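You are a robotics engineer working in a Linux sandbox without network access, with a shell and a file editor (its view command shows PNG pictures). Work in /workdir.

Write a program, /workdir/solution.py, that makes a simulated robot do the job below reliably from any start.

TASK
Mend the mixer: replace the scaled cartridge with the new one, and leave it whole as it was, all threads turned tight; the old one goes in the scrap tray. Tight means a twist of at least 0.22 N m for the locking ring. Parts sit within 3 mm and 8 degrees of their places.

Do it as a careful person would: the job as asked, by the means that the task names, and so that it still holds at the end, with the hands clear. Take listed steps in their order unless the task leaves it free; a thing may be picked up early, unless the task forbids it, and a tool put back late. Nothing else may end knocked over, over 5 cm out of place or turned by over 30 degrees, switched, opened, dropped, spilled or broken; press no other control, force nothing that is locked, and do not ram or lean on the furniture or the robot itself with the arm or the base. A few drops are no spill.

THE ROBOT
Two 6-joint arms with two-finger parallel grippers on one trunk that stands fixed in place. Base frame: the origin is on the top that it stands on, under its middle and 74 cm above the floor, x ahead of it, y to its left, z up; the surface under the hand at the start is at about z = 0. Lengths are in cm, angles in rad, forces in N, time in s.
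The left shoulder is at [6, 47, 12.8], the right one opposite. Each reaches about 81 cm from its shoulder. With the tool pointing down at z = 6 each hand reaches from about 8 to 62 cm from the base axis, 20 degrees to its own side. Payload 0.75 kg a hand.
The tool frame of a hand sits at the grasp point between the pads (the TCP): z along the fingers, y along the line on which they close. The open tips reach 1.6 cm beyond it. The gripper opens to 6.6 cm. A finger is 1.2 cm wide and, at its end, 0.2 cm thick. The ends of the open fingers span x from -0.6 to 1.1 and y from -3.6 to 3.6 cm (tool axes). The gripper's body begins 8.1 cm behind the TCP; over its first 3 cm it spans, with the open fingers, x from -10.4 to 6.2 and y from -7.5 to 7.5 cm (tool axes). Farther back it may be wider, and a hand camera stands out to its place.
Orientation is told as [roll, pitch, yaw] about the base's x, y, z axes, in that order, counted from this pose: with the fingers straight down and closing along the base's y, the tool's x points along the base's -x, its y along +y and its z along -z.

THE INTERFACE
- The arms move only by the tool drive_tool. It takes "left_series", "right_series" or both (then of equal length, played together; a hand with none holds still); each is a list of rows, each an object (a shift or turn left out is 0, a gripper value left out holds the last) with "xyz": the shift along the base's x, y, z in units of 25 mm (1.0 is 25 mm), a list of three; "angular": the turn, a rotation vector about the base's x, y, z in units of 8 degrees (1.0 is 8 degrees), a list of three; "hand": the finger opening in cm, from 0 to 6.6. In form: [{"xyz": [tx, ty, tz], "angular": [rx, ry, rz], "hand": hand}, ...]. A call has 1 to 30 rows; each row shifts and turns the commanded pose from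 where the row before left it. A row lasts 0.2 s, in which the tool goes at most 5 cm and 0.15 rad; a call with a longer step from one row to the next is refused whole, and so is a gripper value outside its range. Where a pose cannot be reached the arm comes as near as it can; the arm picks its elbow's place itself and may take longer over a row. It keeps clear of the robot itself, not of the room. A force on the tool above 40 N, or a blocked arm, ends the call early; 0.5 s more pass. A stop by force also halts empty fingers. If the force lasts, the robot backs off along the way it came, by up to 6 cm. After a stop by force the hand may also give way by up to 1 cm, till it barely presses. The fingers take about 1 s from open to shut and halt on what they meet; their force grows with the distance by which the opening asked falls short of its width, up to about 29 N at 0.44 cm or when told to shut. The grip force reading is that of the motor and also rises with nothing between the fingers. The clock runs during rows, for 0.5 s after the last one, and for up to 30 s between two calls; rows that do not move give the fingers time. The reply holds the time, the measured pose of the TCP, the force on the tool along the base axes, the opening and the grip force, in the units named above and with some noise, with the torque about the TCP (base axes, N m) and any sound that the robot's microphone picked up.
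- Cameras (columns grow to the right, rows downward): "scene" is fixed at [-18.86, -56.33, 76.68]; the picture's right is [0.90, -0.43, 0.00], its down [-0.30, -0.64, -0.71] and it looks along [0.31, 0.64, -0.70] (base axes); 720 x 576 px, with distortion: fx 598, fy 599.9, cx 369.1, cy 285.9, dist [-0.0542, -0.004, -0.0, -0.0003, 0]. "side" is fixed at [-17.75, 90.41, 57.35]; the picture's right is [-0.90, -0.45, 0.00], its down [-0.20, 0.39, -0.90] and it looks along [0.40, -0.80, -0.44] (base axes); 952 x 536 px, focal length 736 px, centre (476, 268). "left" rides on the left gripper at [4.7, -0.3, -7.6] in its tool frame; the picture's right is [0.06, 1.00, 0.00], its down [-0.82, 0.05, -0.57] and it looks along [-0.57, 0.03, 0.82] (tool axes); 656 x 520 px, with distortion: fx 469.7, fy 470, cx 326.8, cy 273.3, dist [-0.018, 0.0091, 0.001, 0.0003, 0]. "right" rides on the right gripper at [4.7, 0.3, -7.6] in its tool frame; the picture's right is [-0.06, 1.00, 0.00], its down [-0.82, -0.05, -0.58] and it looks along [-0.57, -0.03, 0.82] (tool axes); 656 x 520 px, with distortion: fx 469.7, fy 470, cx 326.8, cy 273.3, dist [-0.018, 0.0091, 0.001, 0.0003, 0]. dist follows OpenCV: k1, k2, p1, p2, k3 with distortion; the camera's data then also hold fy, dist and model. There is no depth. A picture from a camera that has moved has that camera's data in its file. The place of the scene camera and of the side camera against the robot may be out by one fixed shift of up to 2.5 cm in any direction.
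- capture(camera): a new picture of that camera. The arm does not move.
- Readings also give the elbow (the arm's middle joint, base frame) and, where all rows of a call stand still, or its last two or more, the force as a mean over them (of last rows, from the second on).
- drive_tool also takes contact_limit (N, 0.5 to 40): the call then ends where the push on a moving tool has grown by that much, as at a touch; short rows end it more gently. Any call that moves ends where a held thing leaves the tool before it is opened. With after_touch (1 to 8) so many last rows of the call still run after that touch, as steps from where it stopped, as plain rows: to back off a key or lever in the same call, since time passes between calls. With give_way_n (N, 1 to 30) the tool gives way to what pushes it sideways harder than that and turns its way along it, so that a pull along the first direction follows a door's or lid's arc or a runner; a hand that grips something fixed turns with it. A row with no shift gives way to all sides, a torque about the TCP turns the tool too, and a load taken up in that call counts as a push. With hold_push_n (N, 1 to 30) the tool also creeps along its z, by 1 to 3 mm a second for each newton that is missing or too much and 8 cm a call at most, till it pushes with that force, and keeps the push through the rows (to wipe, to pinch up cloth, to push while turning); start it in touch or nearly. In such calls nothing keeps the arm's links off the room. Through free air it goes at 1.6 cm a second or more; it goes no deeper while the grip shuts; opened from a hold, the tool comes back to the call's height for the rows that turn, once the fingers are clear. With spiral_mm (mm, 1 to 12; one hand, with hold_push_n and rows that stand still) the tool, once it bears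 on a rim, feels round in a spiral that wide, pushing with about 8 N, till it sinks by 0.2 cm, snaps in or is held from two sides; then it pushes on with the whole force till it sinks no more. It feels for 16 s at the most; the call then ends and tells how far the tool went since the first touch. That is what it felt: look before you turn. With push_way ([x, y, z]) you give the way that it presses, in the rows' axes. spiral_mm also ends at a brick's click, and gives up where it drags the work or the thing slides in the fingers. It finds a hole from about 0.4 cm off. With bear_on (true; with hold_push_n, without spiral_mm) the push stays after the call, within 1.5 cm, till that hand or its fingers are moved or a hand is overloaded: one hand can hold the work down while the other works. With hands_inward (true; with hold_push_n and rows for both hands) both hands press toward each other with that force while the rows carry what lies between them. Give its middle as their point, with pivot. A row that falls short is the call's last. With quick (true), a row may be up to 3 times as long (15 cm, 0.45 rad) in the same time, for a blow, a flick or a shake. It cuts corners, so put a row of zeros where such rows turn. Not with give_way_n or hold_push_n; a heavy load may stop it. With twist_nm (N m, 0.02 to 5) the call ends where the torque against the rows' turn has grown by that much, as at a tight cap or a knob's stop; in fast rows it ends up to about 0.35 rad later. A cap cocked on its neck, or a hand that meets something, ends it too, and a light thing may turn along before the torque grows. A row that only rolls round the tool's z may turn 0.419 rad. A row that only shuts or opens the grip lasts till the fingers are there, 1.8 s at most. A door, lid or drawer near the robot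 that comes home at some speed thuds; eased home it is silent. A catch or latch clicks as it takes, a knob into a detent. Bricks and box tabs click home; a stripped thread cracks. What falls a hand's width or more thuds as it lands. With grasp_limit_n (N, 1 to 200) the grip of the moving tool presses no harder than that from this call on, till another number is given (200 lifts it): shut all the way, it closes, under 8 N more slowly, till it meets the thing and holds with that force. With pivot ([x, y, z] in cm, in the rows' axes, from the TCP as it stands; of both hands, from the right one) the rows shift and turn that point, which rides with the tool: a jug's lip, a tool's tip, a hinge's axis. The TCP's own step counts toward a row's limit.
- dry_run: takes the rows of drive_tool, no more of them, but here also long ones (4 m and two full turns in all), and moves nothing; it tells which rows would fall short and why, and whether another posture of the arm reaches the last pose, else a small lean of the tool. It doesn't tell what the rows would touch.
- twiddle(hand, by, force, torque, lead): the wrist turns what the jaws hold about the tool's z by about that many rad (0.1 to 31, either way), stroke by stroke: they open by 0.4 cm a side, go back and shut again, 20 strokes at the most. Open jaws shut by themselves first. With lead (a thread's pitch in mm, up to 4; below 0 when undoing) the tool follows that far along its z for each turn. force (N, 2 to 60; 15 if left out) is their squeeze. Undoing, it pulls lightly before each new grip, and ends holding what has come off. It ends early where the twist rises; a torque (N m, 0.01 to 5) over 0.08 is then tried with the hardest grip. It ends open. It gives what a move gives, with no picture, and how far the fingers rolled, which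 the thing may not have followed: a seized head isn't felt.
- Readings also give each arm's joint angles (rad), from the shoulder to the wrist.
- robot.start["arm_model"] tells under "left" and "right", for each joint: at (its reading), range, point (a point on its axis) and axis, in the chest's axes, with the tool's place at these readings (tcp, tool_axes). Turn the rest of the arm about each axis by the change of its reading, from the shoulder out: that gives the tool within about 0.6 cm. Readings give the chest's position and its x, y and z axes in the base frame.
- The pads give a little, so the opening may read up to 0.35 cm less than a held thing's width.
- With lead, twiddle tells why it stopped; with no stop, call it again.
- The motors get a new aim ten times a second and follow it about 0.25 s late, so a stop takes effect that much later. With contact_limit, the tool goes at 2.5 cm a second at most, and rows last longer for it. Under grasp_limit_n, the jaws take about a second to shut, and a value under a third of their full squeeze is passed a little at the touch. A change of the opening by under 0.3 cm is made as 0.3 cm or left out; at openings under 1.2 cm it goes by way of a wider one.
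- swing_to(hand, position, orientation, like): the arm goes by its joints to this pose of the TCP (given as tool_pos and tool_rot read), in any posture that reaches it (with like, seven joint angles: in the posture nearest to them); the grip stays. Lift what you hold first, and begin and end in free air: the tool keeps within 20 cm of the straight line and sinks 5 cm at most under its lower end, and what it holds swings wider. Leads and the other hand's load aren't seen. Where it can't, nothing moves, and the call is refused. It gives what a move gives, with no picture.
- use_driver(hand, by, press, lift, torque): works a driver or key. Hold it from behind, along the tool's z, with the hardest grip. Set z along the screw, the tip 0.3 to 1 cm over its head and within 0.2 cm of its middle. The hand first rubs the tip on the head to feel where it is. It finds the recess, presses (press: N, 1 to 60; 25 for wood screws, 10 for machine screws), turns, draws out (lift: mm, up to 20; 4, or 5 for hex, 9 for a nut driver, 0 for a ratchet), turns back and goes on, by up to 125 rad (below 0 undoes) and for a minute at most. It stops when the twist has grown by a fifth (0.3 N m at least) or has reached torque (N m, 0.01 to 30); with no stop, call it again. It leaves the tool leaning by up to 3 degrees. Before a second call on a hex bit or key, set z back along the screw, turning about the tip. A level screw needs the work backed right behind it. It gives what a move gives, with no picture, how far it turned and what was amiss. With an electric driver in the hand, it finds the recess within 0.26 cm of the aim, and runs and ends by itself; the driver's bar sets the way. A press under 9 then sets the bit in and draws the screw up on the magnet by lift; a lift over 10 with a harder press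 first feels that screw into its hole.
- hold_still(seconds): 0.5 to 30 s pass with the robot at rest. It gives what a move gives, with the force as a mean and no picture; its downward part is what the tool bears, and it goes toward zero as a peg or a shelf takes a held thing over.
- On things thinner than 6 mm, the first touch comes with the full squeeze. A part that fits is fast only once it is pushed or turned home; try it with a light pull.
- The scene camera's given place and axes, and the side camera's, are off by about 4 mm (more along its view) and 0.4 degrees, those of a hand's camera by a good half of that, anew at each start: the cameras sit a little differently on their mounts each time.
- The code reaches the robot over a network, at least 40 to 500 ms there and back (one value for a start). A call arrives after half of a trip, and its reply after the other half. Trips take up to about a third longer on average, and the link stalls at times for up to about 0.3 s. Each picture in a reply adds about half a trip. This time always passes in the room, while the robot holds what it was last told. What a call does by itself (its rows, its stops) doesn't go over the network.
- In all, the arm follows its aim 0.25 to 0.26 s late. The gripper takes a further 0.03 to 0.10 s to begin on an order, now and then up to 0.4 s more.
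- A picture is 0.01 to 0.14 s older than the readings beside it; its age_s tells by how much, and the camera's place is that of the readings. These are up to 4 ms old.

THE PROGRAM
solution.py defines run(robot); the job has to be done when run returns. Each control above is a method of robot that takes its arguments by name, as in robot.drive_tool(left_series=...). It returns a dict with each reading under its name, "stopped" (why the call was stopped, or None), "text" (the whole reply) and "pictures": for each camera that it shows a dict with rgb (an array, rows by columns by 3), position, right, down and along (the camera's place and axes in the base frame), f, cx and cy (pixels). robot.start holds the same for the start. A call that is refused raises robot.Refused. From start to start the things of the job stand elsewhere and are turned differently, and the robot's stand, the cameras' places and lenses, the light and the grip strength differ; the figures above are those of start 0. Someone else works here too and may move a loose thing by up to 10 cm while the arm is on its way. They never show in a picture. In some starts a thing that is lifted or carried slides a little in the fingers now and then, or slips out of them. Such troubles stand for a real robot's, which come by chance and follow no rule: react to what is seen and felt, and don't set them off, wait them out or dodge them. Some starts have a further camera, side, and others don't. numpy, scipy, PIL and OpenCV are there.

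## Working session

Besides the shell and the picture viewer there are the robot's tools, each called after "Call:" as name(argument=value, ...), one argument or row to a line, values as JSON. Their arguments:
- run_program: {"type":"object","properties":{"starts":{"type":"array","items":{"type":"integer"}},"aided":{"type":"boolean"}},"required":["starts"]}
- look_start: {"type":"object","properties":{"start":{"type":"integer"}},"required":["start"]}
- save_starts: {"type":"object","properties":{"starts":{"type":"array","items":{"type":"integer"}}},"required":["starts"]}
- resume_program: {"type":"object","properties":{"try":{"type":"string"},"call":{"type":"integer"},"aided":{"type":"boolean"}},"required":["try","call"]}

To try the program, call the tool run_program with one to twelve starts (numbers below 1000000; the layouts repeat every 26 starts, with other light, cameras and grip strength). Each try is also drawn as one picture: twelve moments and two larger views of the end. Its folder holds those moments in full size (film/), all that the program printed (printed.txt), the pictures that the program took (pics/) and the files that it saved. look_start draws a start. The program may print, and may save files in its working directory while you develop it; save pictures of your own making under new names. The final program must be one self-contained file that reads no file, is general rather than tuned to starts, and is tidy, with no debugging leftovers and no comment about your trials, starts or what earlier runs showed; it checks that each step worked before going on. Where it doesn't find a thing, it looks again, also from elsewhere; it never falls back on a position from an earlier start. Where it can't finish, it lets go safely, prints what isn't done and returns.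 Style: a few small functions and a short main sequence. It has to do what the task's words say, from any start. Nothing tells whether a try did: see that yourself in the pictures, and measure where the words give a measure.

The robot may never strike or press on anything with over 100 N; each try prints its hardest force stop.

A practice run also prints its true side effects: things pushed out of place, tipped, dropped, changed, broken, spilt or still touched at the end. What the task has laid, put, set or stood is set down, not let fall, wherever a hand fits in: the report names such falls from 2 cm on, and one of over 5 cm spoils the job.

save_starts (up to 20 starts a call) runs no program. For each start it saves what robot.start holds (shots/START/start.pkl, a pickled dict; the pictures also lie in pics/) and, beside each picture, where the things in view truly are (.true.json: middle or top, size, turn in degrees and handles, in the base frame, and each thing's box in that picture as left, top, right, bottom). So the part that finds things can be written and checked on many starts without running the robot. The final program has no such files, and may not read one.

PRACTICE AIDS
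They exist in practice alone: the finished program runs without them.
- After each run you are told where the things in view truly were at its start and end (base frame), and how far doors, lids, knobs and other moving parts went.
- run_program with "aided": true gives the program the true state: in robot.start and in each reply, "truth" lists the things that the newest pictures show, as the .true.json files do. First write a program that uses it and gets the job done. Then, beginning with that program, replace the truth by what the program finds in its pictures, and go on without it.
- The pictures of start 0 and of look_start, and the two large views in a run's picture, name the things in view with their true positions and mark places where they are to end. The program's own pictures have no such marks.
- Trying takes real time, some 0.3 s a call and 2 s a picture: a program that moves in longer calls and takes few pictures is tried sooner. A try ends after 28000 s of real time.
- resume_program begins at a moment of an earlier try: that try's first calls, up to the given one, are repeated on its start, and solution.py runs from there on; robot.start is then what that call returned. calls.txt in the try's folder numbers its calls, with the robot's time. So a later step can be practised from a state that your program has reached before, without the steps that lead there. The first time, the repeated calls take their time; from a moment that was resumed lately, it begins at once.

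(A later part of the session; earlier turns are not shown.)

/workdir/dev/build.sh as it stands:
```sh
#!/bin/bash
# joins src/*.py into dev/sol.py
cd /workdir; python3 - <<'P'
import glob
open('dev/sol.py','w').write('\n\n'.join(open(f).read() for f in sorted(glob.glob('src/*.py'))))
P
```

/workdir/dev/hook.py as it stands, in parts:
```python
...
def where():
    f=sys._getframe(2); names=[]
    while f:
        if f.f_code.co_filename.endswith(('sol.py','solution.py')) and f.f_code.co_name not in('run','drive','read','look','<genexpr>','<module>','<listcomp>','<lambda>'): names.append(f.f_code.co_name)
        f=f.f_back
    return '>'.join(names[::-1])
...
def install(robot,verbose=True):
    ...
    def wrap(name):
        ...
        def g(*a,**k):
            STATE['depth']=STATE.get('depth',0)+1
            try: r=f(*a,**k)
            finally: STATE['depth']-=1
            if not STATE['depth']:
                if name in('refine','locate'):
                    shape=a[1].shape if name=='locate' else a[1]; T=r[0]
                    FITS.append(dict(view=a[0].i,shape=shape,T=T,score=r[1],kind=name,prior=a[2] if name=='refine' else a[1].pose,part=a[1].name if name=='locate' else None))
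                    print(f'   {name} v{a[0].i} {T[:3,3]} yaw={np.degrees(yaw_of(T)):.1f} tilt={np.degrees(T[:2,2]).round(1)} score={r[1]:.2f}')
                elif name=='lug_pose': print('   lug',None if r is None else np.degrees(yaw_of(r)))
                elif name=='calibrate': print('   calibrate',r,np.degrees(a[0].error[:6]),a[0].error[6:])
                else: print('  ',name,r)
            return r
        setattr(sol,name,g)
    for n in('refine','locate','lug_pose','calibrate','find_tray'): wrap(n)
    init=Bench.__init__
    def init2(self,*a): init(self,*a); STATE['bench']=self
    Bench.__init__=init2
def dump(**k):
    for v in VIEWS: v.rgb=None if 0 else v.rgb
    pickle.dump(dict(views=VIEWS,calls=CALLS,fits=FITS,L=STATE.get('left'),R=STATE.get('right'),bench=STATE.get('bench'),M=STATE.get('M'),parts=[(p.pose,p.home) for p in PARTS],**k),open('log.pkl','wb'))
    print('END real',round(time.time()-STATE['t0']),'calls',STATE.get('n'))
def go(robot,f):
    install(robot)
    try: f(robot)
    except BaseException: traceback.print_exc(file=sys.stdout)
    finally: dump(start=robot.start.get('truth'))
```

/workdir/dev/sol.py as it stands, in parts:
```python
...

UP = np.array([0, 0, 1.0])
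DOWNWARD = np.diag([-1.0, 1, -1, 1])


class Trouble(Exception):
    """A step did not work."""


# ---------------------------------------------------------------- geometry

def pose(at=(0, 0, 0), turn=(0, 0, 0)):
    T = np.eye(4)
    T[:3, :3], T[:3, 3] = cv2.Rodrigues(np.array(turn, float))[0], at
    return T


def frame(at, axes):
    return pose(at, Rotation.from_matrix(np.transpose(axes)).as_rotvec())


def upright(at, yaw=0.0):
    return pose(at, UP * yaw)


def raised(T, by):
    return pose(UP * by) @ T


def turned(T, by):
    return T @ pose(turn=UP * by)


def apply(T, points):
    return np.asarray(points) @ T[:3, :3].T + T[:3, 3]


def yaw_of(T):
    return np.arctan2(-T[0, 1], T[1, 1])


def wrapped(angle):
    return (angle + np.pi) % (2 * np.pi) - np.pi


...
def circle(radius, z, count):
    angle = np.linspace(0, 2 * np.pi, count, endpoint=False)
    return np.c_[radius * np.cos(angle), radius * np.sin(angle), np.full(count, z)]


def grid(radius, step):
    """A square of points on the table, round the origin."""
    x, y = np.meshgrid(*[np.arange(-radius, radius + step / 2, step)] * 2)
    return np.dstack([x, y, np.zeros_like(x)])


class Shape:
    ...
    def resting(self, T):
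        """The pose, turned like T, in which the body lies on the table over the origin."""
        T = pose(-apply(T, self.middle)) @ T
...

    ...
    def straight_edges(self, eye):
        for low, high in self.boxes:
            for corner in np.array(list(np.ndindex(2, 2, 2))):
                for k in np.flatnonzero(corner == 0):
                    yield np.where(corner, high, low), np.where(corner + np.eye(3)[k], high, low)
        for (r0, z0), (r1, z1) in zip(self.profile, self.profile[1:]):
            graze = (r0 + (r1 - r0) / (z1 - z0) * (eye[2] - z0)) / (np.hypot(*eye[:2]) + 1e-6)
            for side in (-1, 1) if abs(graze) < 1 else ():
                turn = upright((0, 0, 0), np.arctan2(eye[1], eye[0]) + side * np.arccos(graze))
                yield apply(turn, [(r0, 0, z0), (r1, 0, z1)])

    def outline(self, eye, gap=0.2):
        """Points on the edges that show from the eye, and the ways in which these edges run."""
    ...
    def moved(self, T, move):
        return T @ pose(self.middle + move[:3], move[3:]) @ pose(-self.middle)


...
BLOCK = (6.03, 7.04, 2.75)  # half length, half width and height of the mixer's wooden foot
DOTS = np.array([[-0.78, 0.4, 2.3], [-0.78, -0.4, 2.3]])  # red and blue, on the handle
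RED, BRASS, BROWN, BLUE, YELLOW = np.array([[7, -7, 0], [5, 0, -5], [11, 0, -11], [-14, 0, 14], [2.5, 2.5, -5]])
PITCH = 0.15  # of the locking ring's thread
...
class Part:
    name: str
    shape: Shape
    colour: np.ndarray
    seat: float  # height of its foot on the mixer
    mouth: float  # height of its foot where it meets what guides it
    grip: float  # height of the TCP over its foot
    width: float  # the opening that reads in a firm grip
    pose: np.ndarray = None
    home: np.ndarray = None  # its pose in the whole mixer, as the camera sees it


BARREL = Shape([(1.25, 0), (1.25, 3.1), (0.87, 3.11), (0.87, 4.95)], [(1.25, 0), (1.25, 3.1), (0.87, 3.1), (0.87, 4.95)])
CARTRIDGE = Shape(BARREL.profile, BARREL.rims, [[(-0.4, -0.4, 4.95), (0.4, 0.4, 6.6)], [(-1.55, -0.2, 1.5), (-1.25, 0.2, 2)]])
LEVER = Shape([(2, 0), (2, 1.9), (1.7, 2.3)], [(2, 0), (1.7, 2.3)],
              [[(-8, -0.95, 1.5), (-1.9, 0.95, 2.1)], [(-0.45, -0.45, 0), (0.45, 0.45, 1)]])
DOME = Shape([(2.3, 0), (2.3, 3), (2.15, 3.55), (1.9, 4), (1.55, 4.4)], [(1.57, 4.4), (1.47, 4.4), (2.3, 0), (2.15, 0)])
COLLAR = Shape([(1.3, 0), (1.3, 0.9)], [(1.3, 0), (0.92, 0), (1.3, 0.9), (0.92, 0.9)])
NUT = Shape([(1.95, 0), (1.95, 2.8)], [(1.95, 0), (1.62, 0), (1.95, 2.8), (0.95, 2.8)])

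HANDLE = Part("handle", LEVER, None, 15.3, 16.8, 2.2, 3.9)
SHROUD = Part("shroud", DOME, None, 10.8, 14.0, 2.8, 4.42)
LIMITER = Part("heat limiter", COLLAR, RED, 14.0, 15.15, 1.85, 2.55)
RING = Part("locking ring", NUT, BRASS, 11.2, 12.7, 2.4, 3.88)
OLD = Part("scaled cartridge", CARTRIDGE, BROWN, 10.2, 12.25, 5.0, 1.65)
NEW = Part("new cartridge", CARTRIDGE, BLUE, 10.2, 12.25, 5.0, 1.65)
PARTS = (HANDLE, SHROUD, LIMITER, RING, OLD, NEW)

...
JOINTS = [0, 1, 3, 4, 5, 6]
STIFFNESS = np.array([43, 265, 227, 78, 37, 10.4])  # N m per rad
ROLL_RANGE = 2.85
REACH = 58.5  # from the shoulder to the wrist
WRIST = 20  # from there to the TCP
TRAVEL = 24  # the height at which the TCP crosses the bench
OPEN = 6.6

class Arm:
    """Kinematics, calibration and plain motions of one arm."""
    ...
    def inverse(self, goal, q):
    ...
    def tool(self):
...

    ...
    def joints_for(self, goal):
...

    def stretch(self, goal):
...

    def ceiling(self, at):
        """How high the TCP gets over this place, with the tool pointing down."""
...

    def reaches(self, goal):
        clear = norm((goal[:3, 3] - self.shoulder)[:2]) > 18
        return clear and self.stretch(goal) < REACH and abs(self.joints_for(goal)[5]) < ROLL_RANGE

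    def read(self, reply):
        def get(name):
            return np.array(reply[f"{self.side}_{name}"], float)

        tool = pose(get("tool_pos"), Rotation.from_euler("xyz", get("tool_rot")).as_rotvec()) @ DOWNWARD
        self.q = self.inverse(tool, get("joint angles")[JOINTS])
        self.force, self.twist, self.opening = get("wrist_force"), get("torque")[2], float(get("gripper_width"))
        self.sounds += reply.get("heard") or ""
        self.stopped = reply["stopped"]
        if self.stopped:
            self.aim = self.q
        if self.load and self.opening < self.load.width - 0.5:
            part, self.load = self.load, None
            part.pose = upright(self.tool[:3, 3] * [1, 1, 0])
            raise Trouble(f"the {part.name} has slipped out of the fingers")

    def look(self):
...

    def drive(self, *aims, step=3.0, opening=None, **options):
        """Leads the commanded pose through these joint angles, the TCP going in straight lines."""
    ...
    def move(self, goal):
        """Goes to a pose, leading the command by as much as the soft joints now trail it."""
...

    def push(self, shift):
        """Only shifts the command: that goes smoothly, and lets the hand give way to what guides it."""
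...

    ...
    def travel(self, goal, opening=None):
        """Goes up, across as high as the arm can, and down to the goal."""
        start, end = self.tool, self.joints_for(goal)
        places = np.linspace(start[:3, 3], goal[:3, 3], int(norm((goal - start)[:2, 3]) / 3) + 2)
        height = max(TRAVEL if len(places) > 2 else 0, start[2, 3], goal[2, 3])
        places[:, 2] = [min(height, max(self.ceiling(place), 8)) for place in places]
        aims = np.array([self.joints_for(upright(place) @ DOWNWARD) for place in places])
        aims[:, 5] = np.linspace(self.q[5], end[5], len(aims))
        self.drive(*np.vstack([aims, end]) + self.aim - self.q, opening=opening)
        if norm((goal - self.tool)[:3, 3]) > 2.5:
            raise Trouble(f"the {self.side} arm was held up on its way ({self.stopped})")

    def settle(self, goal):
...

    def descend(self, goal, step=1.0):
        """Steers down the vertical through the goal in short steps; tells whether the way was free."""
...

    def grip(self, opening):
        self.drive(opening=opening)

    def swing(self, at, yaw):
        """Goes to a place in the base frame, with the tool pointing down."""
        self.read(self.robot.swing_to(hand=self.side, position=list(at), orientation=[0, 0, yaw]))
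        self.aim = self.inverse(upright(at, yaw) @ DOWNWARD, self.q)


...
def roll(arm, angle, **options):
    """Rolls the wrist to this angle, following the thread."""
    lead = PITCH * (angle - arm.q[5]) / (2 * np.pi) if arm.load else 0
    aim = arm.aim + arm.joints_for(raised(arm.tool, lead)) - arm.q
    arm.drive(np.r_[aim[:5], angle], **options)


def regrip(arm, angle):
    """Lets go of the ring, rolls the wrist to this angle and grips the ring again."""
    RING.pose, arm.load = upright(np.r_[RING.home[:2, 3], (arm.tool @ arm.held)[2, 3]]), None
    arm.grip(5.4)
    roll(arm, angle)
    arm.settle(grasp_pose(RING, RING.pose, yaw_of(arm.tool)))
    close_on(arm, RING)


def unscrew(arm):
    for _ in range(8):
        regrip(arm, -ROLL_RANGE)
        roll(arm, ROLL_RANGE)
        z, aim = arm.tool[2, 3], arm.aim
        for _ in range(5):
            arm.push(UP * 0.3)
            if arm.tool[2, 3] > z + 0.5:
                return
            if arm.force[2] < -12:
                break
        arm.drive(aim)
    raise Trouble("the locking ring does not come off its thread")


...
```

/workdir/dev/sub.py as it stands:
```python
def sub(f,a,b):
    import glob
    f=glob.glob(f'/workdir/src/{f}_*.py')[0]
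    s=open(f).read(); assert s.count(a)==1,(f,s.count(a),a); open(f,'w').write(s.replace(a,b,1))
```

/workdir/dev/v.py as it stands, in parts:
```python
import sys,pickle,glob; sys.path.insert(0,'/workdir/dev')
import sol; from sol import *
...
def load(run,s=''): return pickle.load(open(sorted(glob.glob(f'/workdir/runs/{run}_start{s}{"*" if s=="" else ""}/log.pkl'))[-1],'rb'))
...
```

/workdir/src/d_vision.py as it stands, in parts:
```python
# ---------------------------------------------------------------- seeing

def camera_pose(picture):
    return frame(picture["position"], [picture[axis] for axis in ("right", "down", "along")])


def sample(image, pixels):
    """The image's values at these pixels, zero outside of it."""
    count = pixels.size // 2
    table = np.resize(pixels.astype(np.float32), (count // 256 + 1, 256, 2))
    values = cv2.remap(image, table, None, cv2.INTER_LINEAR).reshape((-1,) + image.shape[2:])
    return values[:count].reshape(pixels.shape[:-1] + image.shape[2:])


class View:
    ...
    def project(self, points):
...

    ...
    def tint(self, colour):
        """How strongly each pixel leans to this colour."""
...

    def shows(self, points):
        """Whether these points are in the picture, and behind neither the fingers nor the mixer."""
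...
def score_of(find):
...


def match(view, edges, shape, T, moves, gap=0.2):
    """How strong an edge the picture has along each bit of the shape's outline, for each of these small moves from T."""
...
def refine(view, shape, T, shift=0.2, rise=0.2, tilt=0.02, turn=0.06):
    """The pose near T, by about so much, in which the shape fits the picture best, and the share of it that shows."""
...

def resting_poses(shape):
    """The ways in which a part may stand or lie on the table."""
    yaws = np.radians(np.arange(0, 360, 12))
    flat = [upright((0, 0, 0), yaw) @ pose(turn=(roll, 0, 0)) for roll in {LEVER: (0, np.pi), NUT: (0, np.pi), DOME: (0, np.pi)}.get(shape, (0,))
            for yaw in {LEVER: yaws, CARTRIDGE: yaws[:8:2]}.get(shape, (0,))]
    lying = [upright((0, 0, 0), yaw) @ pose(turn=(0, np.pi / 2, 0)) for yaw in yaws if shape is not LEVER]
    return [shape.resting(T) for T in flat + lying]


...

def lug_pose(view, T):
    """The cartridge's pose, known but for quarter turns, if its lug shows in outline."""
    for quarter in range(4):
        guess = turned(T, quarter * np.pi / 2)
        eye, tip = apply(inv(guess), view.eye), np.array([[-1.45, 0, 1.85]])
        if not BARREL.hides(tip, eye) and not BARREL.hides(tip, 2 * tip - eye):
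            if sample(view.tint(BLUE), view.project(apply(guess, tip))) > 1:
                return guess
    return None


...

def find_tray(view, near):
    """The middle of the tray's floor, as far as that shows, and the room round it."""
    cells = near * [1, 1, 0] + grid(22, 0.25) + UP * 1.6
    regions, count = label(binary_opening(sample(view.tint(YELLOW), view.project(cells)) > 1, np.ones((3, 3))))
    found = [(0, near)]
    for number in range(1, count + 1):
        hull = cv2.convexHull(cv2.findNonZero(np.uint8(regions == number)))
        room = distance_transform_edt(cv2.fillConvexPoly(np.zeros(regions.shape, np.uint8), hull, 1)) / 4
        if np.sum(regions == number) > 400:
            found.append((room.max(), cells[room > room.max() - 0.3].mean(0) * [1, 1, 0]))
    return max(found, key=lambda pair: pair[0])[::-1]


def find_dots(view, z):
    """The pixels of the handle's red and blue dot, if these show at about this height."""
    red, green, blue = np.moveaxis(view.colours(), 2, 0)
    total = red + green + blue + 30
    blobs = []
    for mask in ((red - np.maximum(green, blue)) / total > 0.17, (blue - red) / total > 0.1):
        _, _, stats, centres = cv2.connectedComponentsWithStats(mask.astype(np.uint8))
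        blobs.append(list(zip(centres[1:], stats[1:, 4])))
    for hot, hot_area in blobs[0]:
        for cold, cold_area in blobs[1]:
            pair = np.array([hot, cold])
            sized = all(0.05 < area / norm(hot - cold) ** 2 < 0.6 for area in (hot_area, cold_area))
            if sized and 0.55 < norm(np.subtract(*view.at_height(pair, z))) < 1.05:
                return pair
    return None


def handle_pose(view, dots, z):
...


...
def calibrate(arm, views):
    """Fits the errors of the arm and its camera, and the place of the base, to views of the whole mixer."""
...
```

```bash
cd /workdir; cp -r src src_v2
cat > /tmp/e.py <<'E'
import sys; sys.path.insert(0,'/workdir/dev')
from sub import sub
sub('a','''class Trouble(Exception):
    """A step did not work."""
''','''class Trouble(Exception):
    """A step did not work, and may be tried again."""


class Failure(Exception):
    """The job cannot be finished."""
''')
sub('a','''UP = np.array([0, 0, 1.0])
''','''UP, ORIGIN, QUARTER = np.array([0, 0, 1.0]), np.zeros(3), np.pi / 2
''')
sub('a','def pose(at=(0, 0, 0), turn=(0, 0, 0)):','def pose(at=ORIGIN, turn=ORIGIN):')
sub('a','''def raised(T, by):''','''def tool_pose(at, yaw=0.0, lean=0.0):
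    """The tool pointing down, but for a lean about the line on which the fingers close."""
    return upright(at, yaw) @ pose(turn=(0, lean, 0)) @ DOWNWARD


def raised(T, by):''')
sub('a','''def wrapped(angle):''','''def bearing(way):
    return np.arctan2(way[1], way[0])


def wrapped(angle):''')
sub('a','turn = upright((0, 0, 0), np.arctan2(eye[1], eye[0]) + side * np.arccos(graze))','turn = upright(ORIGIN, bearing(eye) + side * np.arccos(graze))')
sub('b','''    pose: np.ndarray = None
    home: np.ndarray = None  # its pose in the whole mixer, as the camera sees it
''','''    pose: np.ndarray = None
    fitted: bool = False  # it was felt to go home

    @property
    def middle(self):
        return apply(self.pose, self.shape.middle)

    @property
    def mounted(self):
        return norm(self.middle[:2]) < 3 and self.middle[2] > 9

    @property
    def standing(self):
        return self.pose[2, 2] > 0.7

    @property
    def lying(self):
        return abs(self.pose[2, 2]) <= 0.7
''')
sub('c','''STIFFNESS = np.array([43, 265, 227, 78, 37, 10.4])  # N m per rad
ROLL_RANGE = 2.85
''','''ROLL_RANGE = 2.85
LOWEST, HIGHEST = np.array([[-2.9, -1.7, 0.1, -1.6, 0.35, -ROLL_RANGE], [2.9, 1.15, 2.55, 1.6, 2.1, ROLL_RANGE]])
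''')
sub('c','''TRAVEL = 24  # the height at which the TCP crosses the bench
''','')
sub('c','''        clear = norm((goal[:3, 3] - self.shoulder)[:2]) > 18
        return clear and self.stretch(goal) < REACH and abs(self.joints_for(goal)[5]) < ROLL_RANGE
''','''        try:
            q = self.joints_for(goal) if self.stretch(goal) < REACH else np.nan
        except Trouble:
            return False
        return ((LOWEST < q) & (q < HIGHEST)).all()

    def covers(self, at):
        """Whether the hand can work freely over this place."""
        return self.ceiling(at) > 12 and norm((at - self.shoulder)[:2]) > 23
''')
sub('c','''        if self.load and self.opening < self.load.width - 0.5:
            part, self.load = self.load, None
''','''        if self.load and self.opening < self.load.width - 0.45:
            part, self.load = self.load, None
''')
sub('c','''        """Goes up, across as high as the arm can, and down to the goal."""
        start, end = self.tool, self.joints_for(goal)
        places = np.linspace(start[:3, 3], goal[:3, 3], int(norm((goal - start)[:2, 3]) / 3) + 2)
        height = max(TRAVEL if len(places) > 2 else 0, start[2, 3], goal[2, 3])
        places[:, 2] = [min(height, max(self.ceiling(place), 8)) for place in places]
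        aims = np.array([self.joints_for(upright(place) @ DOWNWARD) for place in places])
''','''        """Goes up, across and down to the goal; a load is carried as low as the way allows."""
        start, end = self.tool, self.joints_for(goal)
        places = np.linspace(start[:3, 3], goal[:3, 3], int(norm((goal - start)[:2, 3]) / 3) + 2)
        for place in places:
            safe = np.interp(norm(place[:2]), [11, 16], [21.5, 12.5]) if self.load else 24 * (len(places) > 3)
            place[2] = min(max(place[2], safe, 11), max(self.ceiling(place), 8))
        aims = np.array([self.joints_for(tool_pose(place)) for place in places])
''')
sub('c','''    def grip(self, opening):''','''    def lower(self, force):
        """Lowers the hand in small steps till it bears with this force, or something snaps."""
        self.sounds = ""
        for _ in range(40):
            z = self.tool[2, 3]
            self.push(-0.2 * UP)
            if "snap" in self.sounds or self.force[2] > force and self.tool[2, 3] > z - 0.1 or self.force[2] > 28:
                return

    def relieve(self):
        for _ in range(5):
            if self.force[2] > 4:
                self.push(UP * self.force[2] / 45)

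    def grip(self, opening):''')
sub('c','self.aim = self.inverse(upright(at, yaw) @ DOWNWARD, self.q)','self.aim = self.inverse(tool_pose(at, yaw), self.q)')

s=open('/workdir/src/d_vision.py').read()
a,b=s.index('def resting_poses'),s.index('def lug_pose')
s=s[:a]+'''def resting_poses(part):
    """The ways in which a part may stand or lie on the table; a round one keeps its yaw."""
    shape, yaws = part.shape, np.radians(np.arange(0, 360, 12))
    flips = (0,) if shape in (COLLAR, CARTRIDGE) else (0, np.pi)
    ways = list(product({LEVER: yaws, CARTRIDGE: yaws[:8:2]}.get(shape, [0]), flips))
    ways += [(yaw, QUARTER) for yaw in yaws if shape is not LEVER]
    return [shape.resting(upright(ORIGIN, yaw + yaw_of(part.pose)) @ pose(turn=(0, tilt, 0))) for yaw, tilt in ways]


def on_table(view, part, near, reach):
    """The likeliest poses of a part on the table or the block, within reach of a place."""
    shape, edges = part.shape, view.edges(3)
    places = (near * [1, 1, 0] + grid(reach, 0.25)).reshape(-1, 3)
    places[(abs(places) < BLOCK).all(1), 2] = BLOCK[2]
    signs = norm(edges, axis=2) > 0.8 if part.colour is None else view.tint(part.colour) > 1
    middles = places + shape.middle
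    apart = sample(distance_transform_edt(~signs).astype(np.float32), view.project(middles))
    likely = view.shows(middles) & (apart < 500 / norm(middles - view.eye, axis=1))
    likely &= cdist(middles, [other.middle for other in PARTS if other is not part]).min(1) > 2
    places, found = places[likely], []
    patches = np.round(places[:, :2] / 5) @ [1, 1000]
    for patch, rest in product(np.unique(patches), resting_poses(part)):
        group = places[patches == patch]
        T = pose(group.mean(0)) @ rest
        scores = np.multiply(*match(view, edges, shape, T, np.c_[(group - group.mean(0)) @ T[:3, :3], 0 * group], 0.4))
        found.append((pose(group[scores.argmax()]) @ rest, scores.max()))
    return [T for T, _ in sorted(found, key=score_of)[-6:]]


def locate(view, part, near, reach):
    """The pose of a part that rests within reach of a place, and the share of its outline that shows."""
    fits = [refine(view, part.shape, T, tilt=0.005, turn=0.12) for T in on_table(view, part, near, reach)]
    if norm(near[:2]) < 3:
        fits.append(refine(view, part.shape, pose(UP * part.seat), 0.12, 0.3))
        if score_of(fits[-1]) < SEEN:
            fits += [refine(view, part.shape, pose(UP * z), 0.3, 0.5, 0.15, 0.3) for z in np.arange(part.seat + 0.5, 17)]
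    return max(fits, key=score_of, default=(part.pose, 0))


'''+s[b:]
a,b=s.index('def find_tray'),s.index('def find_dots')
s=s[:a]+'''def tray_depth(view):
    """How far each cell lies inside the scrap tray, as far as that shows."""
    yellow = sample(view.tint(YELLOW), view.project(CELLS + UP * 1.6)) > 1
    regions, count = label(binary_opening(yellow & (norm(CELLS, axis=2) > 9), np.ones((2, 2))))
    depths = [np.zeros(regions.shape)]
    for region in (np.uint8(regions == number) for number in range(1, count + 1)):
        if region.sum() > 100:
            depths.append(distance_transform_edt(cv2.fillConvexPoly(region, cv2.convexHull(cv2.findNonZero(region)), 1), 0.5))
    return max(depths, key=np.max)


'''+s[b:]
s=s.replace('''# ---------------------------------------------------------------- seeing

''','''# ---------------------------------------------------------------- seeing

SEEN = 0.72  # the least share of a part's outline that shows in a true find
CELLS = grid(60, 0.5)


''')
s=s.replace('''def sample(image, pixels):''','''def cell_of(points):
    """The row and the column of CELLS at these points."""
    x, y, _ = np.moveaxis(np.clip(np.rint(2 * (points - CELLS[0, 0])), 0, len(CELLS) - 1).astype(int), -1, 0)
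    return y, x


def sample(image, pixels):''')
s=s.replace('quarter * np.pi / 2','quarter * QUARTER')
open('/workdir/src/d_vision.py','w').write(s)
E
python3 /tmp/e.py
cat > src/e_bench.py <<'E'
# ---------------------------------------------------------------- the bench

def gripper(opening):
    """Points on the fingers, the rail, the cameras and the wrist, in the tool's frame."""
    joints = [(0.6, opening / 2 + 0.3, 1.6), (1.7, opening / 2 + 1.4, -1.7), (2.8, opening / 2 + 2.7, -5), (2, 7.5, -8.1),
              (6.2, 2, -7.5), (4, 4, -WRIST), (-4, 4, -WRIST), (-10.4, 2, -11), (-2, 2, -9)]
    half = np.vstack([np.linspace(a, b, 3, endpoint=False) for a, b in zip(joints, joints[1:])])
    half = np.vstack([half, half[:10] * [-1, 1, 1]])
    return np.vstack([half, half * [1, -1, 1]])


def table_colours(view):
    """The logarithm of the colour that each cell shows, or nan where the view does not get there."""
    return np.where(view.shows(CELLS)[..., None], np.log(sample(view.colours(1.5), view.project(CELLS)) + 5), np.nan)


def map_table(views, base):
    """Which cells are bare, and how high the fixed things stand, from views all round the mixer."""
    colours = np.ma.masked_invalid([table_colours(view) for view in views])
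    light = colours.mean(-1, keepdims=True)
    features = np.ma.concatenate([(colours - light) / 0.04, light / 0.55], -1)
    x, y, _ = np.moveaxis(CELLS, -1, 0)
    ahead, aside, _ = np.moveaxis(apply(inv(base), CELLS), -1, 0)
    usual = np.ma.median(np.ma.median(features, 0)[(np.hypot(x, y) < 28) & (ahead > 0)], 0)
    plain = (abs(features - usual).max(-1) < 1).mean(0)
    bare = binary_opening((plain >= 0.5).filled(False), np.ones((5, 5)))
    yellow = ((colours[..., 0] - colours[..., 2]).mean(0) > 0.7).filled(False)
    block, pole = (abs(x) < BLOCK[0]) & (abs(y) < BLOCK[1]), np.hypot(ahead, aside)
    strange = (plain < 0.5).filled(False) & (distance_transform_edt(~block & ~yellow) > 4) & (pole > 8) & (ahead > 1)
    tall = binary_opening(strange, np.ones((8, 8))) | (np.hypot(np.maximum(ahead, 0), aside) < 2.5)
    spout = (x < 0) & (x > -11.5) & (abs(y) < 1.5)
    return bare, np.select([tall, np.hypot(x, y) < 2.3, spout, pole < 4.7, block, ~bare], [30, 12.3, 10, 9, BLOCK[2], 1], -1)


def park(arm):
    side = np.sign(arm.points[0, 1])
    arm.travel(arm.base @ tool_pose((16, 29 * side, 30), -side * 1.6))


class Bench:
    """The two arms, of which one works while the other is parked, and what stands on the table."""

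    def __init__(self, robot):
        self.left, self.right = Arm(robot, "left"), Arm(robot, "right")
        self.arm = self.left
        self.bare = self.height = self.tray = None

    def call(self, arm):
        if arm is not self.arm:
            park(self.arm)
            self.arm = arm
        return arm

    def arm_for(self, at, first=None):
        """The arm that works best at a place; the one named first, if it can."""
        return first if first and first.covers(at) else max(self.left, self.right, key=lambda arm: arm.ceiling(at))

    def owner(self, part):
        """The arm that brings a part to its place."""
        return self.arm_for(self.tray_middle, self.left) if part is OLD else self.left

    @property
    def tray_middle(self):
        return CELLS[self.tray > self.tray.max() - 0.4].mean(0)

    def room(self, poses, points, mover=None):
        """The clearance of these points, in each of these poses, from everything but the part that is being moved."""
        height = np.maximum(self.height, np.where(self.tray > 0, 2.8, -1))
        for part in PARTS:
            if part is not mover:
                top = apply(part.pose, part.shape.outline(apply(inv(part.pose), part.middle + 40 * UP))[0])
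                np.maximum.at(height, cell_of(top), top[:, 2])
        field = distance_transform_edt(np.arange(33) > height[..., None], sampling=(0.5, 0.5, 1))
        x, y, z = np.moveaxis((np.array([apply(T, points) for T in poses]) - CELLS[0, 0]) * [2, 2, 1], -1, 0)
        return -np.log(np.exp(-3 * map_coordinates(field, [y, x, z], order=1, mode="nearest")).sum(-1)) / 3

    def free_spot(self, part, path):
        """Where to set a part down by these tool poses: clear of everything, near the mixer, and in its owner's reach."""
        arm, rest = self.arm, path[-1] @ self.arm.held
        cells = CELLS[::3, ::3][distance_transform_edt(self.bare, 0.5)[::3, ::3] > 4]
        cells = [cell for cell in cells if arm.covers(cell) and self.owner(part).covers(cell) and norm(cell) < 32]
        spots = np.array([upright(cell, yaw) for cell in cells for yaw in np.radians(np.arange(0, 360, 45))])
        if cells:
            bulk = [apply(T, gripper(OPEN)) for T in path] + [apply(rest, part.shape.outline(40 * UP, 1)[0])]
            outward = spots[:, :3, 3] - arm.shoulder
            merit = np.minimum(self.room(spots, np.vstack(bulk), part), 2.5) - 0.02 * abs(norm(outward, axis=1) - 38)
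            merit += 0.1 * spots[:, 0, 0] - 0.03 * norm(spots[:, :3, 3], axis=1) + 0.04 * np.minimum(spots[:, 0, 3] + 4, 0)
            merit -= 0.02 * abs(np.sum(spots[:, :3, :3] @ (rest[:3, 2] * [1, 1, 0]) * outward, 1))  # a lying part lies across
            for other in PARTS:
                merit -= 0.2 * np.maximum(0, 8 - norm(spots[:, :3, 3] - other.middle, axis=1)) * (other is not part)
            for spot in spots[np.argsort(-merit)]:
                if all(arm.reaches(spot @ T) for T in path):
                    return spot
        raise Trouble(f"there is no free place for the {part.name}")


def lookout(arm, yaw, z):
    """A pose from which the hand's camera sees the whole mixer, or None."""
    for back in range(6, 26, 2):
        pitch = np.clip(np.arctan2(back + 4.7, z - 1.4) - 0.62, 0, 0.4)
        T = upright(UP * z, yaw) @ tool_pose((-back, 0, 0), 0, -pitch)
        if arm.stretch(T) < REACH - 1:
            return T if arm.reaches(T) else None
    return None


def views_from(arm, poses):
    views = []
    for T in poses:
        if T is not None:
            arm.move(T)
            views.append(arm.look())
    return views


def find_mixer(arm):
    """Ties the arm to the mixer's frame, roughly, by the dots on the handle."""
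    z = HANDLE.seat + DOTS[0, 2]
    for at, yaw in (((16, 22, 32), -90), ((16, 14, 30), -90), ((8, 16, 32), -45), ((22, 18, 32), -130), ((16, 30, 32), -90)):
        view, = views_from(arm, [tool_pose(at, np.radians(yaw))])
        dots = find_dots(view, z)
        if dots is not None:
            base = inv(handle_pose(view, dots, z))
            arm.error[12:] = base[0, 3], base[1, 3], yaw_of(base)
            return view
    raise Failure("the mixer is nowhere to be seen")


def survey(bench):
    """Calibrates both arms on the mixer, maps the table, and finds the new cartridge and the tray."""
    left, right = bench.left, bench.right
    right.swing((20, -30, 34), 0)
    left.swing((20, 30, 34), 0)
    views = [find_mixer(left)]
    rounds = ((-225, 28), (-180, 22), (-135, 28), (-90, 21), (-45, 27), (0, 22), (45, 25), (90, 22))
    views += views_from(left, [lookout(left, np.radians(yaw), z) for yaw, z in rounds])
    calibrate(left, views + views_from(left, [tool_pose(21 * UP, np.radians(yaw)) for yaw in (70, -20, -110, -200)]))
    views += views_from(left, [tool_pose((-3, 8, 30), np.radians(yaw)) for yaw in (-200, -150, -40, 20, 80)])
    bench.bare, bench.height = map_table(views, left.base)
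    bench.call(right).error[12:] = left.error[12:]
    rounds = ((-35, 26), (-15, 19), (0, 28), (25, 19), (50, 26), (10, 22))
    others = views_from(right, [lookout(right, bearing(-right.shoulder) + np.radians(yaw), z) for yaw, z in rounds])
    calibrate(right, others)
    bench.call(left)
    views += others + [right.look()]
    for part in PARTS:
        part.pose = pose(UP * part.seat)
    NEW.pose, _ = max((locate(view, NEW, np.array([0, -8, 0]), 32) for view in views), key=score_of)
    bench.tray = max(map(tray_depth, views), key=np.max)
E
cat > src/f_handling.py <<'E'
# ---------------------------------------------------------------- finding, taking and setting down

PAD = 0.8  # from the TCP to where the pads bear on a part


def look_at(bench, arm, at, z, turn=0.0, back=2):
    """A view of a place from about this height, turned so far from the arm's own bearing; None if it cannot get there."""
    T = upright(at * [1, 1, 0], bearing(at - arm.shoulder) + turn) @ tool_pose((-back, 0, 0))
    T = raised(T, min(max(z, 21 * (norm(T[:2, 3]) < 13)), arm.ceiling(T[:3, 3]) - 0.5))
    for T in (T, raised(T, 8)):
        if T[2, 3] > 8 and arm.reaches(T) and bench.room([T], gripper(OPEN), arm.load) > 1:
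            bench.call(arm).travel(T, None if arm.load else OPEN)
            return arm.look()
    return None


def guesses(bench, part):
    """Places where a part may be: its last one, the mixer, and what shows in views from all round, ever farther off."""
    last = part.middle
    yield last
    if 3 < norm(last[:2]) < 9:
        yield ORIGIN
    for centre in [last, *last + circle(20, 0, 6)]:
        views = [look_at(bench, bench.arm_for(centre, bench.arm), centre, 25, turn, 0) for turn in (-2.4, -0.8, 0.8, 2.4)]
        for T, share in sorted((locate(view, part, centre, 25) for view in views if view), key=score_of, reverse=True):
            if share > 0.5:
                yield apply(T, part.shape.middle)


def search(bench, part):
    """Finds where a part is now, and returns the close view that shows it."""
    for guess, turn in ((guess, turn) for guess in guesses(bench, part) for turn in (0, 1.6)):
        view = look_at(bench, bench.arm_for(guess, bench.owner(part)), guess, 15, turn)
        found, share = locate(view, part, guess, 3) if view else (None, 0)
        if share > SEEN:
            part.pose = found
            return view
    raise Failure(f"the {part.name} is nowhere to be seen")


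def find_lug(bench):
    """Looks down on the new cartridge from one side after another, till its lug shows."""
    turns = wrapped(yaw_of(NEW.pose) + np.arange(4) * QUARTER - bearing(NEW.middle - bench.arm.shoulder))
    for turn in sorted(turns, key=abs):
        view = look_at(bench, bench.arm, NEW.middle, 14.5, np.clip(turn, -2.7, 2.7), 1)
        found, share = locate(view, NEW, NEW.middle, 2) if view else (None, 0)
        lug = lug_pose(view, found) if share > SEEN else None
        if lug is not None:
            NEW.pose = lug
            return
    raise Trouble("the new cartridge's lug does not show")


def grasp_pose(part, turn, lean=0.0):
    """The tool's pose round a part, turned against it and leaning, with the tips clear of what it rests on."""
    heading = bearing(part.pose[:3, 2 * part.lying])
    T = tool_pose(apply(part.pose, UP * (part.grip - PAD)), heading + turn, lean) @ pose(-PAD * UP)
    floor = (part.pose - part.shape.resting(part.pose))[2, 3]
    return raised(T, max(0, floor + 1.85 - T[2, 3]))


def rest_of(held):
    """By how many quarter turns a held part is off upright when it is set down, and the tool's lean for that."""
    angle = np.arctan2(-held[0, 2], -held[2, 2])
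    quarters = np.ceil(abs(angle) / QUARTER - 0.6)
    return quarters, np.sign(angle) * quarters * QUARTER - angle


def best_grasp(bench, part):
    """The turn and lean of a grasp that has room, and from which the part can be fitted or be stood up."""
    arm, grasps = bench.arm, []
    turns = np.radians(np.arange(-180, 180, 180 if part is HANDLE or part.lying else 15))
    for turn, lean in product(turns, [0] if part.standing else [0, QUARTER / 2, -QUARTER / 2]):
        T = grasp_pose(part, turn, lean)
        held = inv(T) @ part.pose
        fits = arm is not bench.left or not part.standing or arm.reaches(tool_pose(UP * (part.seat + part.grip), turn))
        if fits and arm.reaches(T) and not (part is HANDLE and held[2, 0] > 0.3):
            grasps.append((turn, lean, T, (part is not OLD) * rest_of(held)[0] + 0.3 * abs(lean) + 0.1 * abs(turn)))
    if not grasps:
        raise Trouble(f"the {arm.side} hand does not get at the {part.name}")
    _, _, poses, costs = zip(*grasps)
    return grasps[np.argmax(np.minimum(bench.room(poses, gripper(part.width + 2), part), 1.5) - costs)][:2]


def close_on(arm, part):
    """Grips the part; goes a little higher if the fingers have caught what is under it, lower if nothing."""
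    for _ in range(3):
        arm.relieve()
        arm.grip(0)
        if abs(arm.opening - part.width) < 0.35:
            arm.load, arm.held = part, inv(arm.tool) @ part.pose
            return
        goal = raised(arm.tool, 0.25 * np.sign(arm.opening - part.width))
        arm.grip(part.width + 2)
        arm.move(raised(goal, 1.5))
        arm.descend(goal, 0.5)
    raise Trouble(f"the fingers missed the {part.name}")


def let_go(arm):
    arm.relieve()
    part, arm.load = arm.load, None
    part.pose = arm.tool @ arm.held
    arm.grip(part.width + 2)
    arm.move(arm.tool @ pose(-4 * UP))


def reach_for(bench, part):
    """Brings the fingers round a part, following it by sight, and grips it."""
    arm = bench.arm
    if part is NEW and part.standing and not part.mounted and arm is bench.left:
        find_lug(bench)
    grasp = best_grasp(bench, part)
    arm.travel(grasp_pose(part, *grasp) @ pose(-4 * UP), part.width + 2)
    for back in (1.5, 0):
        found, share = refine(arm.look(), part.shape, part.pose, shift=0.3, tilt=0.005)
        if share < SEEN - 0.2:
            raise Trouble(f"the {part.name} is no longer there")
        part.pose = found
        goal = grasp_pose(part, *grasp) @ pose(-back * UP)
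        if not arm.descend(goal, 0.7) and (arm.tool - goal)[2, 3] > 0.5:
            arm.move(raised(arm.tool, 4))
            raise Trouble(f"the hand met something on its way to the {part.name}")
    arm.settle(goal)
    close_on(arm, part)


def way_down(arm):
    """Tool poses that bring the load to rest over the origin, as nearly upright as may be."""
    quarters, lean = rest_of(arm.held)
    if arm.load is HANDLE and quarters == 1:  # the lever's tip stays on the table, and the hub rolls over in the fingers
        arc = [(np.sign(lean) * (8 * np.cos(angle) - 2 * angle - 7.2), 8 * np.sin(angle) + 0.3, np.sign(lean) * (angle - 0.25))
               for angle in np.linspace(1.3, 0.25, 6)]
        return [tool_pose((x, 0, z), 0, lean) for x, z, lean in arc]
    return [raised(arm.load.shape.resting(tool_pose(ORIGIN, 0, lean) @ arm.held) @ inv(arm.held), 1)]


def set_down(arm, path):
    """Follows these tool poses, lowers the load till it is borne, and lets go."""
    arm.travel(raised(path[0], 4))
    arm.descend(path[0], 1.5)
    for T in path[1:]:
        arm.move(T)
    arm.lower(7)
    if not -2.5 < (arm.tool - path[-1])[2, 3] < 0.5:
        raise Trouble(f"the {arm.load.name} did not come to stand")
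    let_go(arm)


def set_aside(bench):
    """Stands whatever the hand holds on a free spot."""
    if bench.arm.load:
        path = way_down(bench.arm)
        set_down(bench.arm, bench.free_spot(bench.arm.load, path) @ path)


def bin_it(bench):
    """Sets the held cartridge down in the tray, if that is still in this arm's reach."""
    arm = bench.arm
    for z, turn in ((14, 0), (24, 0), (24, 1.5), (24, -1.5)):
        view = look_at(bench, arm, bench.tray_middle, z, turn, 7)
        if view and tray_depth(view).max() > 3:
            bench.tray = tray_depth(view)
            spot = upright(bench.tray_middle + 0.4 * UP, bearing(bench.tray_middle - arm.shoulder))
            spots = [turned(spot, turn) @ way_down(arm)[0] for turn in (0, QUARTER, -QUARTER)]
            for T in filter(arm.reaches, spots):
                return set_down(arm, [T])
    raise Trouble("the scrap tray is not where this arm gets at it")
E
cat > src/g_mixer.py <<'E'
# ---------------------------------------------------------------- work on the mixer

def roll(arm, angle, **options):
    """Rolls the wrist to this angle, following the thread."""
    lead = PITCH * (angle - arm.q[5]) / (2 * np.pi) if arm.load is RING else 0
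    aim = arm.aim + arm.joints_for(raised(arm.tool, lead)) - arm.q
    arm.drive(np.r_[aim[:5], angle], **options)


def regrip(arm, angle):
    """Lets go of the ring, rolls the wrist to this angle and grips the ring again."""
    RING.pose, arm.load = pose(UP * (arm.tool @ arm.held)[2, 3]), None
    arm.grip(5.4)
    roll(arm, angle)
    arm.settle(grasp_pose(RING, yaw_of(arm.tool)))
    close_on(arm, RING)


def unscrew(arm):
    for _ in range(9):
        regrip(arm, -ROLL_RANGE)
        roll(arm, ROLL_RANGE)
        z, aim = arm.tool[2, 3], arm.aim
        for _ in range(5):
            arm.push(UP * 0.3)
            if arm.tool[2, 3] > z + 0.5:
                return
            if arm.force[2] < -12:
                break
        arm.drive(aim)
    let_go(arm)
    raise Trouble("the locking ring does not come off its thread")


def screw_tight(arm):
    """Turns the ring down till the twist rises, and on till that is well over the least asked."""
    for _ in range(9):
        regrip(arm, ROLL_RANGE)
        arm.push(-0.15 * UP)
        roll(arm, ROLL_RANGE - 0.3)
        running = arm.twist
        roll(arm, 0.3 - ROLL_RANGE, twist_nm=0.25)
        for _ in range(12 if arm.stopped else 0):
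            arm.drive(arm.aim - [0, 0, 0, 0, 0, 0.02])
            if arm.twist - running > 0.3:
                arm.drive(np.r_[arm.aim[:5], arm.q[5]])
                return True
    return False


def lift(arm, height):
    """Draws the held part straight up."""
    start = arm.tool
    for rise in np.arange(0.6, height + 1):
        arm.move(raised(start, rise))
        if arm.force[2] < -25:
            arm.move(start)
            let_go(arm)
            raise Trouble("what the hand holds does not come off")


def clear_of_mixer(part):
    """The height of a part's foot at which it is free of the mixer."""
    return 1 + (part.mouth if part.shape is CARTRIDGE else OLD.seat + 6.6)


def take(bench, part):
    """Takes a part from the mixer or from the table."""
    arm, part.fitted = bench.arm, False
    reach_for(bench, part)
    if not part.mounted:
        return arm.move(raised(arm.tool, 4))
    if part is RING:
        unscrew(arm)
    return lift(arm, clear_of_mixer(part) - part.pose[2, 3])


def check_hold(arm):
    """Measures where the part now is in the fingers; one that has tipped there has to be taken anew."""
    part = arm.load
    found, share = refine(arm.look(), part.shape, arm.tool @ arm.held, rise=0.3, tilt=0.03)
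    if share < SEEN - 0.2 or found[2, 2] < np.cos(0.12):
        raise Trouble(f"the {part.name} is askew in the fingers")
    level = arm.tool @ arm.held
    level = turned(level, wrapped(yaw_of(found) - yaw_of(level)))
    arm.held = inv(arm.tool) @ pose(apply(found, part.shape.middle) - apply(level, part.shape.middle)) @ level


def goes_home(arm, goal):
    """Lowers the held part; a keyed one that hangs is turned a little to and fro, a clipped one is pressed till it snaps."""
    part = arm.load
    arm.lower(9)
    for angle in arm.aim[5] + np.radians([-4, 4, -8, 8]):
        if len(part.shape.boxes) and (arm.tool - goal)[2, 3] > 0.3 and "snap" not in arm.sounds:
            roll(arm, angle)
            arm.lower(9)
    if (arm.tool - goal)[2, 3] > {NEW: 0.3, RING: 0.9}.get(part, 0.5):
        return False
    if part in (HANDLE, SHROUD):
        if "snap" not in arm.sounds:
            arm.lower(28)
        return "snap" in arm.sounds
    return True


def put_on(arm, part):
    """Lines the held part up over its seat and lowers it there; where it catches, lifts it and tries a hair to one side."""
    seat = pose(UP * part.seat)
    arm.travel(raised(seat @ inv(arm.held), clear_of_mixer(part) + 0.3 - part.seat))
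    for count in range(6):
        check_hold(arm)
        goal = pose(0.07 * np.sqrt(count) * np.array([np.cos(2.4 * count), np.sin(2.4 * count), 0])) @ seat @ inv(arm.held)
        mouth = raised(goal, part.mouth - part.seat + 0.3)
        if arm.descend(mouth, 0.6):
            arm.settle(mouth)
            if goes_home(arm, goal):
                arm.relieve()
                part.fitted = part is not RING or screw_tight(arm)
                return let_go(arm)
        lift(arm, max(1, (mouth - arm.tool)[2, 3] + 1))
    raise Trouble(f"the {part.name} does not go home")


# ---------------------------------------------------------------- the job

def remove(bench, part):
    search(bench, part)
    if not part.mounted:
        return True
    return take(bench, part)


def scrap(bench, part):
    if tray_depth(search(bench, part))[cell_of(part.middle)] > 1 and part.middle[2] < 4.5:
        return True
    take(bench, part)
    return bench.arm is bench.owner(part) and bin_it(bench)


def refit(bench, part):
    search(bench, part)
    if part.fitted and norm(part.pose[:3, 3] - UP * part.seat) < 0.35:
        return True
    take(bench, part)
    return bench.arm is bench.left and part.pose[2, 2] > 0.99 and put_on(bench.arm, part)


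def insist(step, bench, part):
    """Repeats a step, each time from what is then seen, till it reports its part in place."""
    for _ in range(12):
        try:
            set_aside(bench)
            if step(bench, part):
                return
        except Trouble as trouble:
            print(f"Once more, as {trouble}.")
    raise Failure(f"the {part.name} does not get to its place")


def withdraw(bench):
    for action in (set_aside, lambda bench: bench.arm.load and let_go(bench.arm), lambda bench: park(bench.arm)):
        try:
            action(bench)
        except Trouble as trouble:
            print(f"On withdrawing, {trouble}.")


def run(robot):
    steps = [(remove, HANDLE), (remove, SHROUD), (remove, LIMITER), (remove, RING), (scrap, OLD),
             (refit, NEW), (refit, RING), (refit, LIMITER), (refit, SHROUD), (refit, HANDLE)]
    bench = Bench(robot)
    try:
        survey(bench)
        while steps:
            step, part = steps[0]
            insist(step, bench, part)
            del steps[0]
        print("The mixer is mended.")
    except (Failure, Trouble, robot.Refused) as failure:
        print(f"Stopped, as {failure}. Not done:", ", ".join(f"{step.__name__} the {part.name}" for step, part in steps))
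    withdraw(bench)
E
dev/build.sh; python3 - <<'E'
s=open('/workdir/dev/hook.py').read()
s=s.replace("for n in('refine','locate','lug_pose','calibrate','find_tray'): wrap(n)","for n in('refine','locate','lug_pose','calibrate','best_grasp'): wrap(n)")
s=s.replace("parts=[(p.pose,p.home) for p in PARTS]","parts=[(p.pose,None) for p in PARTS]")
s=s.replace("""print(f'   {name} v{a[0].i} {T[:3,3]}""","""print(f'   {name} {a[1].name[-7:] if name=="locate" else ""} v{a[0].i} {T[:3,3]}""")
s=s.replace("tilt={np.degrees(T[:2,2]).round(1)} score","tilt={np.degrees(T[:2,2]).round(1)} up={T[2,2]:.1f} score")
s=s.replace("'<lambda>')","'<lambda>','insist')")
open('/workdir/dev/hook.py','w').write(s)
E
cat > solution.py <<'E'
import sys; sys.path.insert(0,'/workdir/dev')
import hook, sol
def run(robot): hook.go(robot, sol.run)
E
cd dev; python3 -c "import hook"; python3 -m pyflakes sol.py 2>&1 | head
```

```text
python3.13: No module named pyflakes
```

Call:
run_program(
  starts=[0,5,7,13],
  aided=true,
)

```text
start 0: the program ran to its end; ended at 985 s after 414 calls; force stops 0; side effects: none; picture: runs/022_start0/film.png
truly, at the start (base frame, cm): new cartridge middle [23.8, -2.8, 3.3], turned -170.0 degrees; mixer shroud middle [16.0, 7.0, 13.0], turned -90.0 degrees; mixer handle middle [13.0, 7.0, 16.5], turned -90.0 degrees; scrap top [11.6, -23.1, 0.4], turned 97.0 degrees; mixer leaflet middle [46.0, 37.6, 13.3], turned -86.0 degrees; scrap tray middle [11.6, -23.1, 1.4], turned 97.0 degrees; marker pen middle [49.0, -26.0, 0.9], turned -15.0 degrees
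truly, at the end (base frame, cm): new cartridge middle [23.8, -2.8, 3.3], turned -170.0 degrees; heat limiter middle [12.5, 20.2, 0.5], turned -120.0 degrees; locking ring middle [30.7, 2.5, 1.4], turned -1.0 degrees; mixer shroud middle [27.5, 10.1, 2.2], turned -89.0 degrees; mixer handle middle [24.0, 21.1, 1.2], turned -134.0 degrees; scaled cartridge middle [15.8, 7.0, 13.5], turned -90.0 degrees; scrap top [11.6, -23.1, 0.4], turned 97.0 degrees; scrap tray middle [11.6, -23.1, 1.4], turned 97.0 degrees; mixer leaflet middle [46.0, 37.6, 13.3], turned -86.0 degrees; notebook middle [47.0, -41.0, 0.7], turned -82.0 degrees; marker pen middle [49.0, -26.0, 0.9], turned -15.0 degrees

start 5: the program ran to its end; ended at 2593 s after 1687 calls; force stops 0; side effects: none; picture: runs/022_start5/film.png
truly, at the start (base frame, cm): new cartridge middle [7.1, -19.3, 3.3], turned 154.0 degrees; mixer shroud middle [16.0, 12.0, 13.0], turned -90.0 degrees; mixer handle middle [13.0, 12.0, 16.5], turned -90.0 degrees; scrap top [18.6, -5.9, 0.4], turned 87.0 degrees; mixer leaflet middle [37.1, 32.0, 13.3], turned -91.0 degrees; notebook middle [47.0, -36.0, 0.7], turned -82.0 degrees
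truly, at the end (base frame, cm): new cartridge middle [15.9, 12.0, 13.5], turned -88.0 degrees; heat limiter middle [16.0, 12.0, 14.4], turned -88.0 degrees; locking ring middle [16.0, 12.0, 12.6], turned -34.0 degrees; mixer shroud middle [16.0, 12.0, 13.0], turned -89.0 degrees; mixer handle middle [13.8, 27.8, 1.2], turned -134.0 degrees; scaled cartridge middle [17.9, -2.7, 3.7], turned -167.0 degrees; scrap top [18.6, -5.9, 0.4], turned 87.0 degrees; mixer leaflet middle [37.1, 32.0, 13.3], turned -91.0 degrees; scrap tray middle [18.6, -5.9, 1.4], turned 87.0 degrees; notebook middle [47.0, -36.0, 0.7], turned -82.0 degrees

start 7: the program ran to its end; ended at 2623 s after 1789 calls; force stops 0; side effects: none; picture: runs/022_start7/film.png
truly, at the start (base frame, cm): new cartridge middle [5.8, -13.6, 3.3], turned 79.0 degrees; mixer shroud middle [16.0, 2.0, 13.0], turned -90.0 degrees; mixer handle middle [13.0, 2.0, 16.5], turned -90.0 degrees; scrap top [20.0, -33.0, 0.4], turned -94.0 degrees; mixer leaflet middle [32.1, 36.9, 13.3], turned -88.0 degrees; notebook middle [47.0, -46.0, 0.7], turned -82.0 degrees; scrap tray middle [20.0, -33.0, 1.4], turned -94.0 degrees; marker pen middle [49.0, -31.0, 0.9], turned -15.0 degrees
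truly, at the end (base frame, cm): new cartridge middle [15.8, 2.0, 13.5], turned -92.0 degrees; heat limiter middle [16.0, 2.0, 14.4], turned -88.0 degrees; locking ring middle [16.0, 2.0, 12.6], turned 153.0 degrees; mixer shroud middle [16.0, 2.0, 13.0], turned -89.0 degrees; mixer handle middle [10.8, 17.6, 1.2], turned -134.0 degrees; scaled cartridge middle [19.6, -34.6, 3.7], turned -43.0 degrees; scrap top [20.0, -33.0, 0.4], turned -94.0 degrees; mixer leaflet middle [32.1, 36.9, 13.3], turned -88.0 degrees; scrap tray middle [20.0, -33.0, 1.4], turned -94.0 degrees; marker pen middle [49.0, -31.0, 0.9], turned -15.0 degrees

start 13: the program ran to its end; ended at 1794 s after 1384 calls; force stops 0; side effects: none; picture: runs/022_start13/film.png
truly, at the start (base frame, cm): new cartridge middle [1.8, 14.9, 3.3], turned -48.0 degrees; mixer shroud middle [16.0, 12.0, 13.0], turned -90.0 degrees; mixer handle middle [13.0, 12.0, 16.5], turned -90.0 degrees; scrap top [15.3, -13.2, 0.4], turned -127.0 degrees; mixer leaflet middle [39.9, 37.9, 13.3], turned -110.0 degrees; notebook middle [47.0, -36.0, 0.7], turned -82.0 degrees
truly, at the end (base frame, cm): new cartridge middle [15.9, 12.0, 13.5], turned -92.0 degrees; heat limiter middle [16.1, 12.0, 14.4], turned -90.0 degrees; locking ring middle [16.0, 12.0, 12.6], turned 154.0 degrees; mixer shroud middle [16.0, 12.0, 13.0], turned -90.0 degrees; mixer handle middle [10.9, 27.6, 1.2], turned -134.0 degrees; scaled cartridge middle [13.5, -16.0, 3.7], turned -11.0 degrees; scrap top [15.3, -13.2, 0.4], turned -127.0 degrees; scrap tray middle [15.3, -13.2, 1.4], turned -127.0 degrees; mixer leaflet middle [39.9, 37.9, 13.3], turned -110.0 degrees; notebook middle [47.0, -36.0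, 0.7], turned -82.0 degrees; marker pen middle [49.0, -21.0, 0.9], turned -15.0 degrees
```

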